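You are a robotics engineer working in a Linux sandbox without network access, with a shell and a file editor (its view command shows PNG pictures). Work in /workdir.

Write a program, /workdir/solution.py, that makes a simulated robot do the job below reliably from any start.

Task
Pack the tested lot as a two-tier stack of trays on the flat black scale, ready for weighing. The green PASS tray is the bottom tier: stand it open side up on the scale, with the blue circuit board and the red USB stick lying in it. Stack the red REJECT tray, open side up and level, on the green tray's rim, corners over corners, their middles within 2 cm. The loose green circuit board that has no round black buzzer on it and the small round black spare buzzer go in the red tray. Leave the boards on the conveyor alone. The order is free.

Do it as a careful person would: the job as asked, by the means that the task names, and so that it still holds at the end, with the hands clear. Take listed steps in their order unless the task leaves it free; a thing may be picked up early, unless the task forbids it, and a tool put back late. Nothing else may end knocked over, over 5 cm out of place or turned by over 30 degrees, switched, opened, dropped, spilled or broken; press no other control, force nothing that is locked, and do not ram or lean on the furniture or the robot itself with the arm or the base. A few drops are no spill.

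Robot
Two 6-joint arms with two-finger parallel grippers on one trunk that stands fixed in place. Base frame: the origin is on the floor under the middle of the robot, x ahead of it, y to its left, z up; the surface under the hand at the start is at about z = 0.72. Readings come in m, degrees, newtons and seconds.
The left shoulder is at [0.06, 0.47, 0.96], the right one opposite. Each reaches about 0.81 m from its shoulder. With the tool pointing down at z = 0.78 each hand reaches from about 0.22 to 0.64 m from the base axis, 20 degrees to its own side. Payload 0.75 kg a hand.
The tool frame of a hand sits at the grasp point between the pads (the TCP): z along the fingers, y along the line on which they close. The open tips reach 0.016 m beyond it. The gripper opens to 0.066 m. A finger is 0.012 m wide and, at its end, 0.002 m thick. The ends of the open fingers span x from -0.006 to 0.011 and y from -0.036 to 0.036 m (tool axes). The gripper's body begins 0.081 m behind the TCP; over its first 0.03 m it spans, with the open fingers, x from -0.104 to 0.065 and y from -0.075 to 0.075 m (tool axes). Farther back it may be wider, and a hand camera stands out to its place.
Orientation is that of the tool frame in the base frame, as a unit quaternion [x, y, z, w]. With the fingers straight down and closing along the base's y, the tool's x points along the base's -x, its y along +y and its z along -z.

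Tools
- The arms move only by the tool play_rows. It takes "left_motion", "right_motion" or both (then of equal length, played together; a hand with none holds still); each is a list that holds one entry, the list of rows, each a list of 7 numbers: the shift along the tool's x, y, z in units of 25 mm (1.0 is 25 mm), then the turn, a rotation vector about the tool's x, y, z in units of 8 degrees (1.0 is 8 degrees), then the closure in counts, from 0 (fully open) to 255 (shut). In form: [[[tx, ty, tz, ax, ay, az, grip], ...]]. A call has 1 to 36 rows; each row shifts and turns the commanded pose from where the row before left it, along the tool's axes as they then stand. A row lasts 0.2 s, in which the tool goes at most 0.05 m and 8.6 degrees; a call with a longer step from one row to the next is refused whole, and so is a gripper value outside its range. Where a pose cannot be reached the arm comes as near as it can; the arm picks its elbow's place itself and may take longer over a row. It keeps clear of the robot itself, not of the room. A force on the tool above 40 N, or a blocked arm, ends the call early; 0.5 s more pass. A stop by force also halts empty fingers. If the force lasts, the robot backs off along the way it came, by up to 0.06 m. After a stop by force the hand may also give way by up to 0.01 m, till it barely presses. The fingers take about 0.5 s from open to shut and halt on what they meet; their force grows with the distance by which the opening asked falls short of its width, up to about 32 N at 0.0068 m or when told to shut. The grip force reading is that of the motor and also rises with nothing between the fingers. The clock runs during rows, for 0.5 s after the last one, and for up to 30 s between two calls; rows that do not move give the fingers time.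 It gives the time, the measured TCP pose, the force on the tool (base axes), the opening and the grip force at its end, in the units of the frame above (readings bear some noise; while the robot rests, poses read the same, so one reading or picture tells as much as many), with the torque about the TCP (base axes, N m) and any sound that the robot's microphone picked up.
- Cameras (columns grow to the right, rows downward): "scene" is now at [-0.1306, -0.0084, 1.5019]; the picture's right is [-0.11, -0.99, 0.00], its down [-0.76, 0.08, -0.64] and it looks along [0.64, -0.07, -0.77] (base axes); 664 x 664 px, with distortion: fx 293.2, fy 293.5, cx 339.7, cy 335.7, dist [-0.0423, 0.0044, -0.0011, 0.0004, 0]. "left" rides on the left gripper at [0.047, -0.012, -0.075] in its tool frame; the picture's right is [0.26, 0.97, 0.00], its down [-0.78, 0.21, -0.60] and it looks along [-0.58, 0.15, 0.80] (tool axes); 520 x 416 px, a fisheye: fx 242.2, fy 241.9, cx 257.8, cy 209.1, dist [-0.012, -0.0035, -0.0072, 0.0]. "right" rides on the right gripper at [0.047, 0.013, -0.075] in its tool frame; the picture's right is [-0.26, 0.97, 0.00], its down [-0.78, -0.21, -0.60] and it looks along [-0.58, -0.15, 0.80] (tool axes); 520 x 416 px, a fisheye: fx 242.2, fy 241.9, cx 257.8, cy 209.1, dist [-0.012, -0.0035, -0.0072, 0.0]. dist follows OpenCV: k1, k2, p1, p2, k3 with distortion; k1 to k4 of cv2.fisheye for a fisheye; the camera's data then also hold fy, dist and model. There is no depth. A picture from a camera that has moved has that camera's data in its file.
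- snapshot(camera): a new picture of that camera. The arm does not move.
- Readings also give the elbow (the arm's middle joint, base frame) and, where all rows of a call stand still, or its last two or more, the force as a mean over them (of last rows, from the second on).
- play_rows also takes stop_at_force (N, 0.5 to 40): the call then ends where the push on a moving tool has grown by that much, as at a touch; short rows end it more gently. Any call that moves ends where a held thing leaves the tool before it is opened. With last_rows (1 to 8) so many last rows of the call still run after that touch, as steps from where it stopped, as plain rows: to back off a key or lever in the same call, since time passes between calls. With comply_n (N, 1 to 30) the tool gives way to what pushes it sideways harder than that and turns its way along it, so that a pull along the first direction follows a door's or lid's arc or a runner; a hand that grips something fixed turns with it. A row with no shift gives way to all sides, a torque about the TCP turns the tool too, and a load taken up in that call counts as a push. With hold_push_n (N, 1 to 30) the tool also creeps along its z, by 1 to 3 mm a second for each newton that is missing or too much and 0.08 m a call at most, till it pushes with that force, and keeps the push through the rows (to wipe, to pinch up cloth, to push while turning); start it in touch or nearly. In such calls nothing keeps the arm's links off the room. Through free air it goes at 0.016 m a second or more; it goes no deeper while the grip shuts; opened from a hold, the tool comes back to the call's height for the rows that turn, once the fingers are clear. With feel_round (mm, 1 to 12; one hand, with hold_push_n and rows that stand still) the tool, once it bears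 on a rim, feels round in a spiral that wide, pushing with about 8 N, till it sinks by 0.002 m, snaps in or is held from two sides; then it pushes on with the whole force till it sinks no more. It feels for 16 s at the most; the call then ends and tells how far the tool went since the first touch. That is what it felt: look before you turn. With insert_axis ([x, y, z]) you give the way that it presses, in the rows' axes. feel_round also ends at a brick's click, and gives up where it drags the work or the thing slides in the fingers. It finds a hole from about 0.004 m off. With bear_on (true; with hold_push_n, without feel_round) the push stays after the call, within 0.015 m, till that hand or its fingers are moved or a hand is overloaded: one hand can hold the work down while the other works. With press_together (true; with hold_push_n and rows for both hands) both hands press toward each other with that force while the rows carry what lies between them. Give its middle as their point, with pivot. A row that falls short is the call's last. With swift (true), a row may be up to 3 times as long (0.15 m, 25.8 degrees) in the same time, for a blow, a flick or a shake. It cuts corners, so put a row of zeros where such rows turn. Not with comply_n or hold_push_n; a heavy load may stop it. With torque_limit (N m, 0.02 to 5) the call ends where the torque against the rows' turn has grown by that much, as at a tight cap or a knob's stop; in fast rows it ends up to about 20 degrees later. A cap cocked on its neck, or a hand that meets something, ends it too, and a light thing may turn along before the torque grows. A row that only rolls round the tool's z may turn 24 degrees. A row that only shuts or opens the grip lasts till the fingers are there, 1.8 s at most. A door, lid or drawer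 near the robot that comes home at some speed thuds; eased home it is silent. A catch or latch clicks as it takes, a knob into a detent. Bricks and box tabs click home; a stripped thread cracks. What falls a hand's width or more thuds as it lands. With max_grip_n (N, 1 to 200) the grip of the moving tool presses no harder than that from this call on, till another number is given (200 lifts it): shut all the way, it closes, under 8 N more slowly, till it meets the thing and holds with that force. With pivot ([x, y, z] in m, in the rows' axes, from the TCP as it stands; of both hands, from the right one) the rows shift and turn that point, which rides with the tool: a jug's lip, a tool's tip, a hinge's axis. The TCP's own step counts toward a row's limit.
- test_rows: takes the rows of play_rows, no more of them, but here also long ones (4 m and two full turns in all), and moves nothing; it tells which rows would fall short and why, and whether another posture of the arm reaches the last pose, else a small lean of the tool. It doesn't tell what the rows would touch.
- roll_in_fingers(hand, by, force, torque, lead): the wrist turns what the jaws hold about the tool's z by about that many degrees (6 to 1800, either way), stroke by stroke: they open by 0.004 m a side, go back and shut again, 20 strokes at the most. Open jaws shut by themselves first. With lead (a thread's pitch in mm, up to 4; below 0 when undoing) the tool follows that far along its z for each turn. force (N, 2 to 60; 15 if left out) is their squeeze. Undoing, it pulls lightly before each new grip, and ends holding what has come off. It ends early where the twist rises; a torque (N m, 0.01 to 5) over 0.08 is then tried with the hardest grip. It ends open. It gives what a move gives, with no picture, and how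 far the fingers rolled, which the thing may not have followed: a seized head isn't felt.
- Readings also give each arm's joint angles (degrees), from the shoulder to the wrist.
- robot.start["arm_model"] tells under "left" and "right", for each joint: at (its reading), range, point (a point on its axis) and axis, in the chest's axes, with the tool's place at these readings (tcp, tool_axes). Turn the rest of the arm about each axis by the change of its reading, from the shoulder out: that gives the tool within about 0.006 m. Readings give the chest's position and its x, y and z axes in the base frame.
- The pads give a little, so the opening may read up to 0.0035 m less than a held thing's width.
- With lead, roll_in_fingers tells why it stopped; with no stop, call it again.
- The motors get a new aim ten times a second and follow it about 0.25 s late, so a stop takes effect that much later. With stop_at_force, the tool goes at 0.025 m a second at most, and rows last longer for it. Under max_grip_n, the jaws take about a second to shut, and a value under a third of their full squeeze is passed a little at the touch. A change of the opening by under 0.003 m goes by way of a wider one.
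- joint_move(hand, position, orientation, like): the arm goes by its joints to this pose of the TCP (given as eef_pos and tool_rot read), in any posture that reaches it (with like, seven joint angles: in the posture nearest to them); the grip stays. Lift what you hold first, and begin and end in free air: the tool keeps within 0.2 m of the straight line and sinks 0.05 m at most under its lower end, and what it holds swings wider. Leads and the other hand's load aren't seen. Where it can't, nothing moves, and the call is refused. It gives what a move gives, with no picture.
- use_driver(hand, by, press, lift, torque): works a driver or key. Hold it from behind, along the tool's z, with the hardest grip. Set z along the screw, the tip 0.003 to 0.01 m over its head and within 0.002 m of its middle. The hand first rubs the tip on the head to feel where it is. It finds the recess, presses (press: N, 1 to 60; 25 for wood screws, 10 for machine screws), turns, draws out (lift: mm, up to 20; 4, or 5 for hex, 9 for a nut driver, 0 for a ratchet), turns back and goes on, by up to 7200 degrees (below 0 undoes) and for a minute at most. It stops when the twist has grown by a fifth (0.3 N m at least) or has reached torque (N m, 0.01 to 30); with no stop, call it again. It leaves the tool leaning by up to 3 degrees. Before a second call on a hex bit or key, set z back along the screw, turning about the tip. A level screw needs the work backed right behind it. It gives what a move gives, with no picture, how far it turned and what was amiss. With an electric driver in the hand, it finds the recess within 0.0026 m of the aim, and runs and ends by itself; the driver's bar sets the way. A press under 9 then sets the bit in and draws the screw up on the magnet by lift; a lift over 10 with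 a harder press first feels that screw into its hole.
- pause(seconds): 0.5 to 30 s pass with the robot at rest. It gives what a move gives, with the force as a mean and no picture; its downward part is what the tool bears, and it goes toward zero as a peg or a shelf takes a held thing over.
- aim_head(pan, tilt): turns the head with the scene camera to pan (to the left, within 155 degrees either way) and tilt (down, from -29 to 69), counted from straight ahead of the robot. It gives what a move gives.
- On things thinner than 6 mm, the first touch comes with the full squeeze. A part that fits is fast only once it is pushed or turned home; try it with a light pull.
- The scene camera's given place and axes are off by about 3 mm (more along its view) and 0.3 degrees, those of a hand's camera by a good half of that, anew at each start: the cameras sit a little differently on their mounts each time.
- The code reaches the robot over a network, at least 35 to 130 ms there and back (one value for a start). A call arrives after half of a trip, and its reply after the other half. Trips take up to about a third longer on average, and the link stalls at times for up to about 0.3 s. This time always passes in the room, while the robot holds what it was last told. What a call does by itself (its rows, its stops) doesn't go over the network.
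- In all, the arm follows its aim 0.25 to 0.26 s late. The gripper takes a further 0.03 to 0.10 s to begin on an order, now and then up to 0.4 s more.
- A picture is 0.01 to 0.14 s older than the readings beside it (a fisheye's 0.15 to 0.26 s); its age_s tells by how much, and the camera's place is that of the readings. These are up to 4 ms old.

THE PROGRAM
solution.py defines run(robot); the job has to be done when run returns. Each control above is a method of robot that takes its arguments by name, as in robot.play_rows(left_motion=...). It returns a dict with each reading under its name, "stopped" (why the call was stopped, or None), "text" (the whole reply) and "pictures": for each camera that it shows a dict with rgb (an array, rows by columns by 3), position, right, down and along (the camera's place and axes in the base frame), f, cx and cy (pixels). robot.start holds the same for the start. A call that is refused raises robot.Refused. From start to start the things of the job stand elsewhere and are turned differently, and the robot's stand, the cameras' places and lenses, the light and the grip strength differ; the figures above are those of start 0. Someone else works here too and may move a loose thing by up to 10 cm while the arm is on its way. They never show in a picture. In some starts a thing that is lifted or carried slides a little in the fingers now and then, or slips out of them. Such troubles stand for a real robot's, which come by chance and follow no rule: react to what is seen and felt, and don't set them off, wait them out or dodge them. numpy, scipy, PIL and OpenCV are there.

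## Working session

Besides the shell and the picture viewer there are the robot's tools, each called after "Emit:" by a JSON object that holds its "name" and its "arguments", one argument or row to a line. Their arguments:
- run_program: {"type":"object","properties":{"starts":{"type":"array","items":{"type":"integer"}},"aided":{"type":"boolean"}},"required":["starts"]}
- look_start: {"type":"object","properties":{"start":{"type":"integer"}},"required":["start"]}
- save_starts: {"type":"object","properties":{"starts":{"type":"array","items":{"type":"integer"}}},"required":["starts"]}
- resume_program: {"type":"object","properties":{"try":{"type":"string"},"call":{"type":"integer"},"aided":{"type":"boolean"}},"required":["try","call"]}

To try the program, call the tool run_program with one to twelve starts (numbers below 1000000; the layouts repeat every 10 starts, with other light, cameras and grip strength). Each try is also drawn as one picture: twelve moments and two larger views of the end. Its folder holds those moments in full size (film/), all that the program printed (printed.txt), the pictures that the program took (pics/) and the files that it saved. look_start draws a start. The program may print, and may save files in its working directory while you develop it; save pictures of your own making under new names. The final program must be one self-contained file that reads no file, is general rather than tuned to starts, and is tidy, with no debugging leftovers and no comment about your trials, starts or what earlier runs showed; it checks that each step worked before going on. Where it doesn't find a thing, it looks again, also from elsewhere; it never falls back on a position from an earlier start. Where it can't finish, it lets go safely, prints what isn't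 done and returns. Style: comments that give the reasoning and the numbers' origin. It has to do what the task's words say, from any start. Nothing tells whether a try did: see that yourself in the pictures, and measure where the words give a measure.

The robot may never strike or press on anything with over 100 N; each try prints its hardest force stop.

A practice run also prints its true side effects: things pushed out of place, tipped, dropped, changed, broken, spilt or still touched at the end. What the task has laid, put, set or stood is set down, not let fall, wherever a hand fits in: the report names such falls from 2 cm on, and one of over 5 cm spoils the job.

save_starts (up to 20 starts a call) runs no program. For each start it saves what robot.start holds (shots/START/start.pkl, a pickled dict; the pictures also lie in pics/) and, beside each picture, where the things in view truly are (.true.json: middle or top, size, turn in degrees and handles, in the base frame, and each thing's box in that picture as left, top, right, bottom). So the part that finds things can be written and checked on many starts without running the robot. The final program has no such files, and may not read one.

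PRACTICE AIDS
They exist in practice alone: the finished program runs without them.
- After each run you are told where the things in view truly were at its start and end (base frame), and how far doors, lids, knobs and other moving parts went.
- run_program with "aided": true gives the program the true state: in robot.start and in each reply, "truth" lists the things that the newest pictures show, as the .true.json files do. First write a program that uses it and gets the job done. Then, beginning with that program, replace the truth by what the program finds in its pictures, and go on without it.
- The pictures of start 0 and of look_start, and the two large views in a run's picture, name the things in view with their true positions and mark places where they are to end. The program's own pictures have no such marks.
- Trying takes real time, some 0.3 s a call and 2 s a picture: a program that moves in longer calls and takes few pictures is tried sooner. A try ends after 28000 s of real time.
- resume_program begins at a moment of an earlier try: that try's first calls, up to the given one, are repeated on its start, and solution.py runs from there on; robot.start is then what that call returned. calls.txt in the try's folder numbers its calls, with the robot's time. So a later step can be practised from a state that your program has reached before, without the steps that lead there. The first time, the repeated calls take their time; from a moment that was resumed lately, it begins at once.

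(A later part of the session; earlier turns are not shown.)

Emit:
{"name": "run_program", "arguments": {
  "starts": [52000,52111,52222,52333,52444,52555,52666,52777,52888,52999]
}}

```text
start 52000: the program ran to its end; ended at 433 s after 239 calls; force stops 0; side effects: none; picture: runs/053_start52000/film.png
truly, at the start (base frame, m): pass tray middle [0.38, 0.102, 0.737], turned -90.0 degrees; kitchen scale pan top [0.428, -0.098, 0.738], turned -90.0 degrees; circuit board middle [0.546, 0.141, 0.727], turned -89.0 degrees; pass tray top [0.38, 0.102, 0.723], turned -90.0 degrees; usb stick middle [0.474, -0.226, 0.724], turned 5.0 degrees; reject tray middle [0.378, -0.402, 0.737], turned -90.0 degrees; circuit board without a buzzer middle [0.337, 0.368, 0.726], turned -82.0 degrees; reject tray top [0.378, -0.402, 0.723], turned -90.0 degrees; kitchen scale tare button middle [0.324, -0.153, 0.739], slid to -0.0 (shut 0.0, open 0.002); kitchen scale middle [0.41, -0.098, 0.729], turned -90.0 degrees; black stop button middle [0.6, 0.33, 0.779], slid to -0.0 (shut 0.0, open 0.005); number five board carrier middle [0.63, -0.048, 0.733], turned 0.0 degrees; green start button middle [0.6, 0.39, 0.779], slid to -0.0 (shut 0.0, open 0.005); red emergency stop middle [0.695, 0.335, 0.799], slid to 0.0 (shut 0.0, open 0.008); left second amplifier lead middle [0.791, 0.133, 0.846]; left switch lead middle [0.774, 0.267, 0.853]
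truly, at the end (base frame, m): pass tray middle [0.412, -0.101, 0.755], turned 89.0 degrees; kitchen scale pan top [0.428, -0.098, 0.738], turned -90.0 degrees; pass tray top [0.412, -0.101, 0.741], turned 89.0 degrees; reject tray middle [0.412, -0.102, 0.79], turned 90.0 degrees; circuit board without a buzzer middle [0.414, -0.08, 0.783], turned 0.0 degrees; reject tray top [0.412, -0.102, 0.776], turned 90.0 degrees; spare buzzer middle [0.4, -0.139, 0.782], turned 18.0 degrees; kitchen scale tare button middle [0.324, -0.153, 0.739], slid to -0.0 (shut 0.0, open 0.002); station selector middle [0.6, 0.455, 0.784], turned to 60.0 degrees (shut 0.0, open 120.0); green start button middle [0.6, 0.39, 0.779], slid to -0.0 (shut 0.0, open 0.005); speed dial middle [0.6, 0.525, 0.784], turned to 60.0 degrees (shut 0.0, open 120.0); black stop button middle [0.6, 0.33, 0.779], slid to -0.0 (shut 0.0, open 0.005); direction switch middle [0.6, 0.595, 0.784], turned to 90.0 degrees (shut 0.0, open 90.0); kitchen scale middle [0.41, -0.098, 0.729], turned -90.0 degrees
truly, parts that move: kitchen scale tare button slides from 0 (shut) to 2 (open) mm: -0 at the start, -0 to -0 on the way, -0 at the end; black stop button slides from 0 (shut) to 5 (open) mm: -0 at the start, -0 to -0 on the way, -0 at the end; green start button slides from 0 (shut) to 5 (open) mm: -0 at the start, -0 to -0 on the way, -0 at the end; red emergency stop slides from 0 (shut) to 8 (open) mm: 0 at the start, 0 to 0 on the way, 0 at the end; station selector turns from 0 (shut) to 120 (open) degrees: 60 at the start, 60 to 60 on the way, 60 at the end; speed dial turns from 0 (shut) to 120 (open) degrees: 60 at the start, 60 to 60 on the way, 60 at the end; direction switch turns from 0 (shut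) to 90 (open) degrees: 90 at the start, 90 to 90 on the way, 90 at the end; main switch turns from 0 (shut) to 90 (open) degrees: 90 at the start, 90 to 90 on the way, 90 at the end

start 52111: the program ran to its end; ended at 418 s after 228 calls; force stops 0; side effects: none; picture: runs/053_start52111/film.png
truly, at the start (base frame, m): pass tray middle [0.354, 0.275, 0.737], turned -91.0 degrees; kitchen scale pan top [0.428, 0.056, 0.738], turned -90.0 degrees; circuit board middle [0.486, 0.192, 0.727], turned 86.0 degrees; pass tray top [0.354, 0.275, 0.723], turned -91.0 degrees; usb stick middle [0.46, -0.325, 0.724], turned -70.0 degrees; reject tray middle [0.35, -0.175, 0.737], turned -90.0 degrees; circuit board without a buzzer middle [0.341, 0.479, 0.726], turned 156.0 degrees; reject tray top [0.35, -0.175, 0.723], turned -90.0 degrees; spare buzzer middle [0.465, -0.251, 0.725], turned -47.0 degrees; kitchen scale tare button middle [0.324, 0.001, 0.739], slid to -0.0 (shut 0.0, open 0.002); kitchen scale middle [0.41, 0.056, 0.729], turned -90.0 degrees; black stop button middle [0.6, 0.33, 0.779], slid to -0.0 (shut 0.0, open 0.005); green start button middle [0.6, 0.39, 0.779], slid to -0.0 (shut 0.0, open 0.005); station selector middle [0.6, 0.455, 0.784], turned to 60.0 degrees (shut 0.0, open 120.0); number five board carrier middle [0.63, 0.106, 0.733], turned 0.0 degrees; red emergency stop middle [0.695, 0.335, 0.799], slid to 0.0 (shut 0.0, open 0.008)
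truly, at the end (base frame, m): pass tray middle [0.421, 0.056, 0.755], turned -91.0 degrees; kitchen scale pan top [0.428, 0.056, 0.738], turned -90.0 degrees; pass tray top [0.421, 0.056, 0.741], turned -91.0 degrees; reject tray middle [0.422, 0.054, 0.79], turned -91.0 degrees; circuit board without a buzzer middle [0.423, 0.07, 0.783], turned 179.0 degrees; reject tray top [0.422, 0.054, 0.776], turned -91.0 degrees; spare buzzer middle [0.422, 0.013, 0.782], turned -20.0 degrees; station selector middle [0.6, 0.455, 0.784], turned to 60.0 degrees (shut 0.0, open 120.0); green start button middle [0.6, 0.39, 0.779], slid to -0.0 (shut 0.0, open 0.005); speed dial middle [0.6, 0.525, 0.784], turned to 60.0 degrees (shut 0.0, open 120.0); black stop button middle [0.6, 0.33, 0.779], slid to -0.0 (shut 0.0, open 0.005); direction switch middle [0.6, 0.595, 0.784], turned to 90.0 degrees (shut 0.0, open 90.0)
truly, parts that move: kitchen scale tare button slides from 0 (shut) to 2 (open) mm: -0 at the start, -0 to -0 on the way, -0 at the end; black stop button slides from 0 (shut) to 5 (open) mm: -0 at the start, -0 to -0 on the way, -0 at the end; green start button slides from 0 (shut) to 5 (open) mm: -0 at the start, -0 to -0 on the way, -0 at the end; station selector turns from 0 (shut) to 120 (open) degrees: 60 at the start, 60 to 60 on the way, 60 at the end; red emergency stop slides from 0 (shut) to 8 (open) mm: 0 at the start, 0 to 0 on the way, 0 at the end; speed dial turns from 0 (shut) to 120 (open) degrees: 60 at the start, 60 to 60 on the way, 60 at the end; direction switch turns from 0 (shut) to 90 (open) degrees: 90 at the start, 90 to 90 on the way, 90 at the end; main switch turns from 0 (shut) to 90 (open) degrees: 90 at the start, 90 to 90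 on the way, 90 at the end

start 52222: the program ran to its end; ended at 443 s after 247 calls; force stops 0; side effects: none; picture: runs/053_start52222/film.png
truly, at the start (base frame, m): pass tray middle [0.294, 0.134, 0.737], turned -89.0 degrees; kitchen scale pan top [0.378, -0.082, 0.738], turned -90.0 degrees; circuit board middle [0.457, 0.101, 0.727], turned 148.0 degrees; pass tray top [0.294, 0.134, 0.723], turned -89.0 degrees; usb stick middle [0.575, -0.283, 0.724], turned -105.0 degrees; reject tray middle [0.365, -0.406, 0.737], turned -90.0 degrees; circuit board without a buzzer middle [0.407, 0.346, 0.726], turned -90.0 degrees; reject tray top [0.365, -0.406, 0.723], turned -90.0 degrees; spare buzzer middle [0.565, -0.17, 0.725], turned -38.0 degrees; kitchen scale middle [0.36, -0.082, 0.729], turned -90.0 degrees; kitchen scale tare button middle [0.274, -0.137, 0.739], slid to -0.0 (shut 0.0, open 0.002); right switch lead middle [0.724, -0.283, 0.853]; right cylinder cable middle [0.732, -0.241, 0.851]; right fibre loop middle [0.74, -0.34, 0.829]; number five board carrier middle [0.58, -0.032, 0.733], turned 0.0 degrees; black stop button middle [0.55, 0.28, 0.779], slid to -0.0 (shut 0.0, open 0.005)
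truly, at the end (base frame, m): pass tray middle [0.377, -0.078, 0.755], turned -88.0 degrees; kitchen scale pan top [0.378, -0.082, 0.738], turned -90.0 degrees; pass tray top [0.377, -0.078, 0.741], turned -88.0 degrees; reject tray middle [0.378, -0.077, 0.79], turned 91.0 degrees; circuit board without a buzzer middle [0.378, -0.058, 0.783], turned -179.0 degrees; reject tray top [0.378, -0.077, 0.776], turned 91.0 degrees; spare buzzer middle [0.392, -0.118, 0.782], turned -71.0 degrees; station selector middle [0.55, 0.405, 0.784], turned to 60.0 degrees (shut 0.0, open 120.0); speed dial middle [0.55, 0.475, 0.784], turned to 60.0 degrees (shut 0.0, open 120.0); kitchen scale tare button middle [0.274, -0.137, 0.739], slid to -0.0 (shut 0.0, open 0.002); green start button middle [0.55, 0.34, 0.779], slid to -0.0 (shut 0.0, open 0.005); direction switch middle [0.55, 0.545, 0.784], turned to 90.0 degrees (shut 0.0, open 90.0); black stop button middle [0.55, 0.28, 0.779], slid to -0.0 (shut 0.0, open 0.005); kitchen scale middle [0.36, -0.082, 0.729], turned -90.0 degrees; red emergency stop middle [0.645, 0.285, 0.799], slid to 0.0 (shut 0.0, open 0.008); blue spot switch middle [0.645, 0.615, 0.784], turned to 90.0 degrees (shut 0.0, open 90.0)
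truly, parts that move: kitchen scale tare button slides from 0 (shut) to 2 (open) mm: -0 at the start, -0 to -0 on the way, -0 at the end; black stop button slides from 0 (shut) to 5 (open) mm: -0 at the start, -0 to -0 on the way, -0 at the end; speed dial turns from 0 (shut) to 120 (open) degrees: 60 at the start, 60 to 60 on the way, 60 at the end; station selector turns from 0 (shut) to 120 (open) degrees: 60 at the start, 60 to 60 on the way, 60 at the end; direction switch turns from 0 (shut) to 90 (open) degrees: 90 at the start, 90 to 90 on the way, 90 at the end; green start button slides from 0 (shut) to 5 (open) mm: -0 at the start, -0 to -0 on the way, -0 at the end; main switch turns from 0 (shut) to 90 (open) degrees: 90 at the start, 90 to 90 on the way, 90 at the end; red emergency stop slides from 0 (shut) to 8 (open) mm: 0 at the start, 0 to 0 on the way, 0 at the end

start 52333: the program ran to its end; ended at 494 s after 311 calls; force stops 0; side effects: none; picture: runs/053_start52333/film.png
truly, at the start (base frame, m): pass tray middle [0.294, 0.219, 0.737], turned 76.0 degrees; kitchen scale pan top [0.378, 0.023, 0.738], turned -90.0 degrees; circuit board middle [0.45, 0.228, 0.727], turned 155.0 degrees; pass tray top [0.294, 0.219, 0.723], turned 76.0 degrees; usb stick middle [0.375, -0.301, 0.724], turned 65.0 degrees; reject tray middle [0.3, -0.158, 0.737], turned -90.0 degrees; circuit board without a buzzer middle [0.392, 0.421, 0.726], turned -134.0 degrees; reject tray top [0.3, -0.158, 0.723], turned -90.0 degrees; black stop button middle [0.55, 0.28, 0.779], slid to -0.0 (shut 0.0, open 0.005); kitchen scale tare button middle [0.274, -0.032, 0.739], slid to -0.0 (shut 0.0, open 0.002); green start button middle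 [0.55, 0.34, 0.779], slid to -0.0 (shut 0.0, open 0.005); station selector middle [0.55, 0.405, 0.784], turned to 60.0 degrees (shut 0.0, open 120.0); kitchen scale middle [0.36, 0.023, 0.729], turned -90.0 degrees; red emergency stop middle [0.645, 0.285, 0.799], slid to 0.0 (shut 0.0, open 0.008); speed dial middle [0.55, 0.475, 0.784], turned to 60.0 degrees (shut 0.0, open 120.0); left switch lead middle [0.724, 0.217, 0.853]
truly, at the end (base frame, m): pass tray middle [0.374, 0.021, 0.755], turned 90.0 degrees; kitchen scale pan top [0.378, 0.023, 0.738], turned -90.0 degrees; pass tray top [0.374, 0.021, 0.741], turned 90.0 degrees; usb stick middle [0.369, -0.022, 0.746], turned 0.0 degrees; reject tray middle [0.377, 0.024, 0.79], turned -89.0 degrees; circuit board without a buzzer middle [0.375, 0.045, 0.783], turned -179.0 degrees; reject tray top [0.377, 0.024, 0.776], turned -89.0 degrees; spare buzzer middle [0.366, -0.017, 0.782], turned 108.0 degrees; speed dial middle [0.55, 0.475, 0.784], turned to 60.0 degrees (shut 0.0, open 120.0); station selector middle [0.55, 0.405, 0.784], turned to 60.0 degrees (shut 0.0, open 120.0); direction switch middle [0.55, 0.545, 0.784], turned to 90.0 degrees (shut 0.0, open 90.0); green start button middle [0.55, 0.34, 0.779], slid to -0.0 (shut 0.0, open 0.005); black stop button middle [0.55, 0.28, 0.779], slid to -0.0 (shut 0.0, open 0.005); red emergency stop middle [0.645, 0.285, 0.799], slid to 0.0 (shut 0.0, open 0.008); kitchen scale tare button middle [0.274, -0.032, 0.739], slid to -0.0 (shut 0.0, open 0.002); blue spot switch middle [0.645, 0.615, 0.784], turned to 90.0 degrees (shut 0.0, open 90.0)
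truly, parts that move: black stop button slides from 0 (shut) to 5 (open) mm: -0 at the start, -0 to -0 on the way, -0 at the end; kitchen scale tare button slides from 0 (shut) to 2 (open) mm: -0 at the start, -0 to -0 on the way, -0 at the end; green start button slides from 0 (shut) to 5 (open) mm: -0 at the start, -0 to -0 on the way, -0 at the end; station selector turns from 0 (shut) to 120 (open) degrees: 60 at the start, 60 to 60 on the way, 60 at the end; red emergency stop slides from 0 (shut) to 8 (open) mm: 0 at the start, 0 to 0 on the way, 0 at the end; speed dial turns from 0 (shut) to 120 (open) degrees: 60 at the start, 60 to 60 on the way, 60 at the end; direction switch turns from 0 (shut) to 90 (open) degrees: 90 at the start, 90 to 90 on the way, 90 at the end; main switch turns from 0 (shut) to 90 (open) degrees: 90 at the start, 90 to 90 on the way, 90 at the end

start 52444: the program ran to its end; ended at 380 s after 242 calls; force stops 0; side effects: none; picture: runs/053_start52444/film.png
truly, at the start (base frame, m): pass tray middle [0.38, 0.154, 0.737], turned -90.0 degrees; kitchen scale pan top [0.428, -0.046, 0.738], turned -90.0 degrees; circuit board middle [0.495, 0.171, 0.727], turned 0.0 degrees; pass tray top [0.38, 0.154, 0.723], turned -90.0 degrees; usb stick middle [0.571, -0.342, 0.724], turned 155.0 degrees; reject tray middle [0.36, -0.314, 0.737], turned -90.0 degrees; circuit board without a buzzer middle [0.414, 0.321, 0.726], turned 144.0 degrees; reject tray top [0.36, -0.314, 0.723], turned -90.0 degrees; spare buzzer middle [0.55, -0.109, 0.725], turned -87.0 degrees; kitchen scale tare button middle [0.324, -0.101, 0.739], slid to -0.0 (shut 0.0, open 0.002); kitchen scale middle [0.41, -0.046,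 0.729], turned -90.0 degrees; black stop button middle [0.6, 0.33, 0.779], slid to -0.0 (shut 0.0, open 0.005); number five board carrier middle [0.63, 0.004, 0.733], turned 0.0 degrees; green start button middle [0.6, 0.39, 0.779], slid to -0.0 (shut 0.0, open 0.005); red emergency stop middle [0.695, 0.335, 0.799], slid to 0.0 (shut 0.0, open 0.008); right cylinder cable middle [0.782, -0.191, 0.851]
truly, at the end (base frame, m): pass tray middle [0.422, -0.049, 0.755], turned -90.0 degrees; kitchen scale pan top [0.428, -0.046, 0.738], turned -90.0 degrees; pass tray top [0.422, -0.049, 0.741], turned -90.0 degrees; reject tray middle [0.422, -0.05, 0.79], turned 89.0 degrees; circuit board without a buzzer middle [0.421, -0.069, 0.783], turned 179.0 degrees; reject tray top [0.422, -0.05, 0.776], turned 89.0 degrees; spare buzzer middle [0.409, -0.009, 0.782], turned 0.0 degrees; kitchen scale tare button middle [0.324, -0.101, 0.739], slid to -0.0 (shut 0.0, open 0.002); station selector middle [0.6, 0.455, 0.784], turned to 60.0 degrees (shut 0.0, open 120.0); green start button middle [0.6, 0.39, 0.779], slid to -0.0 (shut 0.0, open 0.005); speed dial middle [0.6, 0.525, 0.784], turned to 60.0 degrees (shut 0.0, open 120.0); black stop button middle [0.6, 0.33, 0.779], slid to -0.0 (shut 0.0, open 0.005); direction switch middle [0.6, 0.595, 0.784], turned to 90.0 degrees (shut 0.0, open 90.0); kitchen scale middle [0.41, -0.046, 0.729], turned -90.0 degrees
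truly, parts that move: kitchen scale tare button slides from 0 (shut) to 2 (open) mm: -0 at the start, -0 to -0 on the way, -0 at the end; black stop button slides from 0 (shut) to 5 (open) mm: -0 at the start, -0 to -0 on the way, -0 at the end; green start button slides from 0 (shut) to 5 (open) mm: -0 at the start, -0 to -0 on the way, -0 at the end; red emergency stop slides from 0 (shut) to 8 (open) mm: 0 at the start, 0 to 0 on the way, 0 at the end; station selector turns from 0 (shut) to 120 (open) degrees: 60 at the start, 60 to 60 on the way, 60 at the end; speed dial turns from 0 (shut) to 120 (open) degrees: 60 at the start, 60 to 60 on the way, 60 at the end; direction switch turns from 0 (shut) to 90 (open) degrees: 90 at the start, 90 to 90 on the way, 90 at the end; right near clamp jaw slides from 0 (shut) to 60 (open) mm: 0.3 at the start, 0.3 to 0.3 on the way, 0.3 at the end

start 52555: the program ran to its end; ended at 409 s after 242 calls; force stops 0; side effects: none; picture: runs/053_start52555/film.png
truly, at the start (base frame, m): pass tray middle [0.304, 0.098, 0.737], turned -175.0 degrees; kitchen scale pan top [0.378, -0.09, 0.738], turned -90.0 degrees; circuit board middle [0.526, 0.157, 0.727], turned 91.0 degrees; pass tray top [0.304, 0.098, 0.723], turned -175.0 degrees; usb stick middle [0.496, -0.336, 0.724], turned -40.0 degrees; reject tray middle [0.331, -0.336, 0.737], turned -90.0 degrees; circuit board without a buzzer middle [0.305, 0.235, 0.726], turned -52.0 degrees; reject tray top [0.331, -0.336, 0.723], turned -90.0 degrees; spare buzzer middle [0.45, -0.24, 0.725], turned 177.0 degrees; kitchen scale middle [0.36, -0.09, 0.729], turned -90.0 degrees; kitchen scale tare button middle [0.274, -0.145, 0.739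], slid to -0.0 (shut 0.0, open 0.002); black stop button middle [0.55, 0.33, 0.779], slid to -0.0 (shut 0.0, open 0.005); right switch lead middle [0.724, -0.233, 0.853]; right cylinder cable middle [0.732, -0.191, 0.851]; number five board carrier middle [0.58, -0.04, 0.733], turned 0.0 degrees; green start button middle [0.55, 0.39, 0.779], slid to -0.0 (shut 0.0, open 0.005)
truly, at the end (base frame, m): pass tray middle [0.369, -0.082, 0.755], turned 90.0 degrees; kitchen scale pan top [0.378, -0.09, 0.738], turned -90.0 degrees; pass tray top [0.369, -0.082, 0.741], turned 90.0 degrees; reject tray middle [0.369, -0.08, 0.79], turned -90.0 degrees; circuit board without a buzzer middle [0.37, -0.065, 0.783], turned -1.0 degrees; reject tray top [0.369, -0.08, 0.776], turned -90.0 degrees; spare buzzer middle [0.356, -0.122, 0.782], turned -154.0 degrees; station selector middle [0.55, 0.455, 0.784], turned to 60.0 degrees (shut 0.0, open 120.0); kitchen scale tare button middle [0.274, -0.145, 0.739], slid to -0.0 (shut 0.0, open 0.002); green start button middle [0.55, 0.39, 0.779], slid to -0.0 (shut 0.0, open 0.005); speed dial middle [0.55, 0.525, 0.784], turned to 60.0 degrees (shut 0.0, open 120.0); black stop button middle [0.55, 0.33, 0.779], slid to -0.0 (shut 0.0, open 0.005); kitchen scale middle [0.36, -0.09, 0.729], turned -90.0 degrees; main switch middle [0.55, 0.665, 0.784], turned to 90.0 degrees (shut 0.0, open 90.0); red emergency stop middle [0.645, 0.335, 0.799], slid to 0.0 (shut 0.0, open 0.008)
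truly, parts that move: kitchen scale tare button slides from 0 (shut) to 2 (open) mm: -0 at the start, -0 to -0 on the way, -0 at the end; black stop button slides from 0 (shut) to 5 (open) mm: -0 at the start, -0 to -0 on the way, -0 at the end; green start button slides from 0 (shut) to 5 (open) mm: -0 at the start, -0 to -0 on the way, -0 at the end; station selector turns from 0 (shut) to 120 (open) degrees: 60 at the start, 60 to 60 on the way, 60 at the end; speed dial turns from 0 (shut) to 120 (open) degrees: 60 at the start, 60 to 60 on the way, 60 at the end; direction switch turns from 0 (shut) to 90 (open) degrees: 90 at the start, 90 to 90 on the way, 90 at the end; right near clamp jaw slides from 0 (shut) to 60 (open) mm: 0.3 at the start, 0.3 to 0.3 on the way, 0.3 at the end; red emergency stop slides from 0 (shut) to 8 (open) mm: 0 at the start, 0 to 0 on the way, 0 at the end

start 52666: the program ran to its end; ended at 465 s after 257 calls; force stops 0; side effects: none; picture: runs/053_start52666/film.png
truly, at the start (base frame, m): pass tray middle [0.383, 0.231, 0.737], turned 100.0 degrees; kitchen scale pan top [0.428, 0.041, 0.738], turned -90.0 degrees; circuit board middle [0.546, 0.221, 0.727], turned 145.0 degrees; pass tray top [0.383, 0.231, 0.723], turned 100.0 degrees; usb stick middle [0.52, -0.351, 0.724], turned -8.0 degrees; reject tray middle [0.377, -0.272, 0.737], turned -90.0 degrees; circuit board without a buzzer middle [0.473, 0.396, 0.726], turned -7.0 degrees; reject tray top [0.377, -0.272, 0.723], turned -90.0 degrees; spare buzzer middle [0.526, -0.144, 0.725], turned 100.0 degrees; kitchen scale tare button middle [0.324, -0.014, 0.739], slid to -0.0 (shut 0.0, open 0.002); kitchen scale middle [0.41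, 0.041, 0.729], turned -90.0 degrees; black stop button middle [0.6, 0.33, 0.779], slid to -0.0 (shut 0.0, open 0.005); green start button middle [0.6, 0.39, 0.779], slid to -0.0 (shut 0.0, open 0.005); right switch lead middle [0.774, -0.233, 0.853]; right cylinder cable middle [0.782, -0.191, 0.851]; station selector middle [0.6, 0.455, 0.784], turned to 60.0 degrees (shut 0.0, open 120.0)
truly, at the end (base frame, m): pass tray middle [0.422, 0.04, 0.755], turned 91.0 degrees; kitchen scale pan top [0.428, 0.041, 0.738], turned -90.0 degrees; pass tray top [0.422, 0.04, 0.741], turned 91.0 degrees; usb stick middle [0.416, -0.002, 0.746], turned 1.0 degrees; reject tray middle [0.423, 0.043, 0.79], turned -89.0 degrees; circuit board without a buzzer middle [0.424, 0.064, 0.783], turned 1.0 degrees; reject tray top [0.423, 0.043, 0.776], turned -89.0 degrees; spare buzzer middle [0.413, 0.004, 0.782], turned 134.0 degrees; station selector middle [0.6, 0.455, 0.784], turned to 60.0 degrees (shut 0.0, open 120.0); green start button middle [0.6, 0.39, 0.779], slid to -0.0 (shut 0.0, open 0.005); speed dial middle [0.6, 0.525, 0.784], turned to 60.0 degrees (shut 0.0, open 120.0); black stop button middle [0.6, 0.33, 0.779], slid to -0.0 (shut 0.0, open 0.005); direction switch middle [0.6, 0.595, 0.784], turned to 90.0 degrees (shut 0.0, open 90.0); kitchen scale tare button middle [0.324, -0.014, 0.739], slid to -0.0 (shut 0.0, open 0.002); red emergency stop middle [0.695, 0.335, 0.799], slid to 0.0 (shut 0.0, open 0.008)
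truly, parts that move: kitchen scale tare button slides from 0 (shut) to 2 (open) mm: -0 at the start, -0 to -0 on the way, -0 at the end; black stop button slides from 0 (shut) to 5 (open) mm: -0 at the start, -0 to -0 on the way, -0 at the end; green start button slides from 0 (shut) to 5 (open) mm: -0 at the start, -0 to -0 on the way, -0 at the end; station selector turns from 0 (shut) to 120 (open) degrees: 60 at the start, 60 to 60 on the way, 60 at the end; speed dial turns from 0 (shut) to 120 (open) degrees: 60 at the start, 60 to 60 on the way, 60 at the end; direction switch turns from 0 (shut) to 90 (open) degrees: 90 at the start, 90 to 90 on the way, 90 at the end; main switch turns from 0 (shut) to 90 (open) degrees: 90 at the start, 90 to 90 on the way, 90 at the end; red emergency stop slides from 0 (shut) to 8 (open) mm: 0 at the start, 0 to 0 on the way, 0 at the end
Trying again, as a move was stopped in row 9 (left hand): the held thing left the tool; the commanded pose is now the measured one.

start 52777: the program ran to its end; ended at 436 s after 251 calls; force stops 0; side effects: none; picture: runs/053_start52777/film.png
truly, at the start (base frame, m): pass tray middle [0.363, 0.213, 0.737], turned -174.0 degrees; kitchen scale pan top [0.378, -0.116, 0.738], turned -90.0 degrees; circuit board middle [0.468, 0.099, 0.727], turned 90.0 degrees; pass tray top [0.363, 0.213, 0.723], turned -174.0 degrees; usb stick middle [0.514, -0.249, 0.724], turned -29.0 degrees; reject tray middle [0.346, -0.367, 0.737], turned -90.0 degrees; circuit board without a buzzer middle [0.368, 0.357, 0.726], turned 174.0 degrees; reject tray top [0.346, -0.367, 0.723], turned -90.0 degrees; spare buzzer middle [0.462, -0.26, 0.725], turned 29.0 degrees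; kitchen scale tare button middle [0.274, -0.171, 0.739], slid to -0.0 (shut 0.0, open 0.002); kitchen scale middle [0.36, -0.116, 0.729], turned -90.0 degrees; black stop button middle [0.55, 0.28, 0.779], slid to -0.0 (shut 0.0, open 0.005); number five board carrier middle [0.58, -0.066, 0.733], turned 0.0 degrees; green start button middle [0.55, 0.34, 0.779], slid to -0.0 (shut 0.0, open 0.005); red emergency stop middle [0.645, 0.285, 0.799], slid to 0.0 (shut 0.0, open 0.008); left switch lead middle [0.724, 0.217, 0.853]
truly, at the end (base frame, m): pass tray middle [0.369, -0.112, 0.755], turned -92.0 degrees; kitchen scale pan top [0.378, -0.116, 0.738], turned -90.0 degrees; pass tray top [0.369, -0.112, 0.741], turned -92.0 degrees; reject tray middle [0.37, -0.111, 0.79], turned 88.0 degrees; circuit board without a buzzer middle [0.373, -0.093, 0.783], turned 178.0 degrees; reject tray top [0.37, -0.111, 0.776], turned 88.0 degrees; spare buzzer middle [0.358, -0.151, 0.782], turned 56.0 degrees; kitchen scale tare button middle [0.274, -0.171, 0.739], slid to -0.0 (shut 0.0, open 0.002); station selector middle [0.55, 0.405, 0.784], turned to 60.0 degrees (shut 0.0, open 120.0); speed dial middle [0.55, 0.475, 0.784], turned to 60.0 degrees (shut 0.0, open 120.0); green start button middle [0.55, 0.34, 0.779], slid to -0.0 (shut 0.0, open 0.005); direction switch middle [0.55, 0.545, 0.784], turned to 90.0 degrees (shut 0.0, open 90.0); black stop button middle [0.55, 0.28, 0.779], slid to -0.0 (shut 0.0, open 0.005); kitchen scale middle [0.36, -0.116, 0.729], turned -90.0 degrees; red emergency stop middle [0.645, 0.285, 0.799], slid to 0.0 (shut 0.0, open 0.008); blue spot switch middle [0.645, 0.615, 0.784], turned to 90.0 degrees (shut 0.0, open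 90.0)
truly, parts that move: kitchen scale tare button slides from 0 (shut) to 2 (open) mm: -0 at the start, -0 to -0 on the way, -0 at the end; black stop button slides from 0 (shut) to 5 (open) mm: -0 at the start, -0 to -0 on the way, -0 at the end; green start button slides from 0 (shut) to 5 (open) mm: -0 at the start, -0 to -0 on the way, -0 at the end; red emergency stop slides from 0 (shut) to 8 (open) mm: 0 at the start, 0 to 0 on the way, 0 at the end; station selector turns from 0 (shut) to 120 (open) degrees: 60 at the start, 60 to 60 on the way, 60 at the end; speed dial turns from 0 (shut) to 120 (open) degrees: 60 at the start, 60 to 60 on the way, 60 at the end; direction switch turns from 0 (shut) to 90 (open) degrees: 90 at the start, 90 to 90 on the way, 90 at the end; right near clamp jaw slides from 0 (shut) to 60 (open) mm: 0.3 at the start, 0.3 to 0.3 on the way, 0.3 at the end
Trying again, as a move was stopped in row 13 (left hand): the held thing left the tool; the commanded pose is now the measured one.

start 52888: the program ran to its end; ended at 400 s after 228 calls; force stops 0; side effects: none; picture: runs/053_start52888/film.png
truly, at the start (base frame, m): pass tray middle [0.298, 0.158, 0.737], turned 100.0 degrees; kitchen scale pan top [0.407, -0.05, 0.738], turned -90.0 degrees; circuit board middle [0.483, 0.155, 0.727], turned 113.0 degrees; pass tray top [0.298, 0.158, 0.723], turned 100.0 degrees; usb stick middle [0.465, -0.292, 0.724], turned -173.0 degrees; reject tray middle [0.299, -0.365, 0.737], turned -90.0 degrees; circuit board without a buzzer middle [0.455, 0.359, 0.726], turned -85.0 degrees; reject tray top [0.299, -0.365, 0.723], turned -90.0 degrees; kitchen scale tare button middle [0.303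, -0.105, 0.739], slid to -0.0 (shut 0.0, open 0.002); kitchen scale middle [0.389, -0.05, 0.729], turned -90.0 degrees; black stop button middle [0.55, 0.28, 0.779], slid to -0.0 (shut 0.0, open 0.005); green start button middle [0.55, 0.34, 0.779], slid to -0.0 (shut 0.0, open 0.005); number five board carrier middle [0.609, 0.0, 0.733], turned 0.0 degrees; red emergency stop middle [0.645, 0.285, 0.799], slid to 0.0 (shut 0.0, open 0.008); station selector middle [0.55, 0.405, 0.784], turned to 60.0 degrees (shut 0.0, open 120.0); left switch lead middle [0.724, 0.217, 0.853]
truly, at the end (base frame, m): pass tray middle [0.394, -0.051, 0.755], turned 89.0 degrees; kitchen scale pan top [0.407, -0.05, 0.738], turned -90.0 degrees; pass tray top [0.394, -0.051, 0.741], turned 89.0 degrees; reject tray middle [0.394, -0.051, 0.79], turned 89.0 degrees; circuit board without a buzzer middle [0.395, -0.071, 0.783], turned 179.0 degrees; reject tray top [0.394, -0.051, 0.776], turned 89.0 degrees; spare buzzer middle [0.382, -0.012, 0.782], turned -129.0 degrees; speed dial middle [0.55, 0.475, 0.784], turned to 60.0 degrees (shut 0.0, open 120.0); station selector middle [0.55, 0.405, 0.784], turned to 60.0 degrees (shut 0.0, open 120.0); direction switch middle [0.55, 0.545, 0.784], turned to 90.0 degrees (shut 0.0, open 90.0); green start button middle [0.55, 0.34, 0.779], slid to -0.0 (shut 0.0, open 0.005); kitchen scale tare button middle [0.303, -0.105, 0.739], slid to -0.0 (shut 0.0, open 0.002); black stop button middle [0.55, 0.28, 0.779], slid to -0.0 (shut 0.0, open 0.005); kitchen scale middle [0.389, -0.05, 0.729], turned -90.0 degrees; red emergency stop middle [0.645, 0.285, 0.799], slid to 0.0 (shut 0.0, open 0.008); blue spot switch middle [0.645, 0.615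, 0.784], turned to 90.0 degrees (shut 0.0, open 90.0)
truly, parts that move: kitchen scale tare button slides from 0 (shut) to 2 (open) mm: -0 at the start, -0 to -0 on the way, -0 at the end; black stop button slides from 0 (shut) to 5 (open) mm: -0 at the start, -0 to -0 on the way, -0 at the end; green start button slides from 0 (shut) to 5 (open) mm: -0 at the start, -0 to -0 on the way, -0 at the end; red emergency stop slides from 0 (shut) to 8 (open) mm: 0 at the start, 0 to 0 on the way, 0 at the end; station selector turns from 0 (shut) to 120 (open) degrees: 60 at the start, 60 to 60 on the way, 60 at the end; speed dial turns from 0 (shut) to 120 (open) degrees: 60 at the start, 60 to 60 on the way, 60 at the end; direction switch turns from 0 (shut) to 90 (open) degrees: 90 at the start, 90 to 90 on the way, 90 at the end; main switch turns from 0 (shut) to 90 (open) degrees: 90 at the start, 90 to 90 on the way, 90 at the end

start 52999: the program ran to its end; ended at 374 s after 218 calls; force stops 0; side effects: none; picture: runs/053_start52999/film.png
truly, at the start (base frame, m): pass tray middle [0.347, 0.221, 0.737], turned -107.0 degrees; kitchen scale pan top [0.395, 0.0, 0.738], turned -90.0 degrees; circuit board middle [0.597, 0.196, 0.727], turned -130.0 degrees; pass tray top [0.347, 0.221, 0.723], turned -107.0 degrees; usb stick middle [0.568, -0.347, 0.724], turned 168.0 degrees; reject tray middle [0.36, -0.296, 0.737], turned -90.0 degrees; circuit board without a buzzer middle [0.477, 0.331, 0.726], turned 7.0 degrees; reject tray top [0.36, -0.296, 0.723], turned -90.0 degrees; spare buzzer middle [0.401, -0.111, 0.725], turned 0.0 degrees; kitchen scale tare button middle [0.291, -0.055, 0.739], slid to -0.0 (shut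 0.0, open 0.002); kitchen scale middle [0.377, 0.0, 0.729], turned -90.0 degrees; black stop button middle [0.6, 0.33, 0.779], slid to -0.0 (shut 0.0, open 0.005); green start button middle [0.6, 0.39, 0.779], slid to -0.0 (shut 0.0, open 0.005); red emergency stop middle [0.695, 0.335, 0.799], slid to 0.0 (shut 0.0, open 0.008); number five board carrier middle [0.597, 0.05, 0.733], turned 0.0 degrees; station selector middle [0.6, 0.455, 0.784], turned to 60.0 degrees (shut 0.0, open 120.0)
truly, at the end (base frame, m): pass tray middle [0.392, -0.004, 0.755], turned -91.0 degrees; kitchen scale pan top [0.395, 0.0, 0.738], turned -90.0 degrees; pass tray top [0.392, -0.004, 0.741], turned -91.0 degrees; reject tray middle [0.391, -0.005, 0.79], turned -90.0 degrees; circuit board without a buzzer middle [0.391, 0.019, 0.783], turned -1.0 degrees; reject tray top [0.391, -0.005, 0.776], turned -90.0 degrees; spare buzzer middle [0.406, -0.043, 0.782], turned -3.0 degrees; station selector middle [0.6, 0.455, 0.784], turned to 60.0 degrees (shut 0.0, open 120.0); green start button middle [0.6, 0.39, 0.779], slid to -0.0 (shut 0.0, open 0.005); speed dial middle [0.6, 0.525, 0.784], turned to 60.0 degrees (shut 0.0, open 120.0); black stop button middle [0.6, 0.33, 0.779], slid to -0.0 (shut 0.0, open 0.005); direction switch middle [0.6, 0.595, 0.784], turned to 90.0 degrees (shut 0.0, open 90.0); kitchen scale tare button middle [0.291, -0.055, 0.739], slid to -0.0 (shut 0.0, open 0.002); red emergency stop middle [0.695, 0.335, 0.799], slid to 0.0 (shut 0.0, open 0.008)
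truly, parts that move: kitchen scale tare button slides from 0 (shut) to 2 (open) mm: -0 at the start, -0 to -0 on the way, -0 at the end; black stop button slides from 0 (shut) to 5 (open) mm: -0 at the start, -0 to -0 on the way, -0 at the end; green start button slides from 0 (shut) to 5 (open) mm: -0 at the start, -0 to -0 on the way, -0 at the end; red emergency stop slides from 0 (shut) to 8 (open) mm: 0 at the start, 0 to 0 on the way, 0 at the end; station selector turns from 0 (shut) to 120 (open) degrees: 60 at the start, 60 to 60 on the way, 60 at the end; speed dial turns from 0 (shut) to 120 (open) degrees: 60 at the start, 60 to 60 on the way, 60 at the end; direction switch turns from 0 (shut) to 90 (open) degrees: 90 at the start, 90 to 90 on the way, 90 at the end; main switch turns from 0 (shut) to 90 (open) degrees: 90 at the start, 90 to 90 on the way, 90 at the end
```

```bash
cd /workdir/dev && python3 proof.py 053
```

```text
(no output)
```

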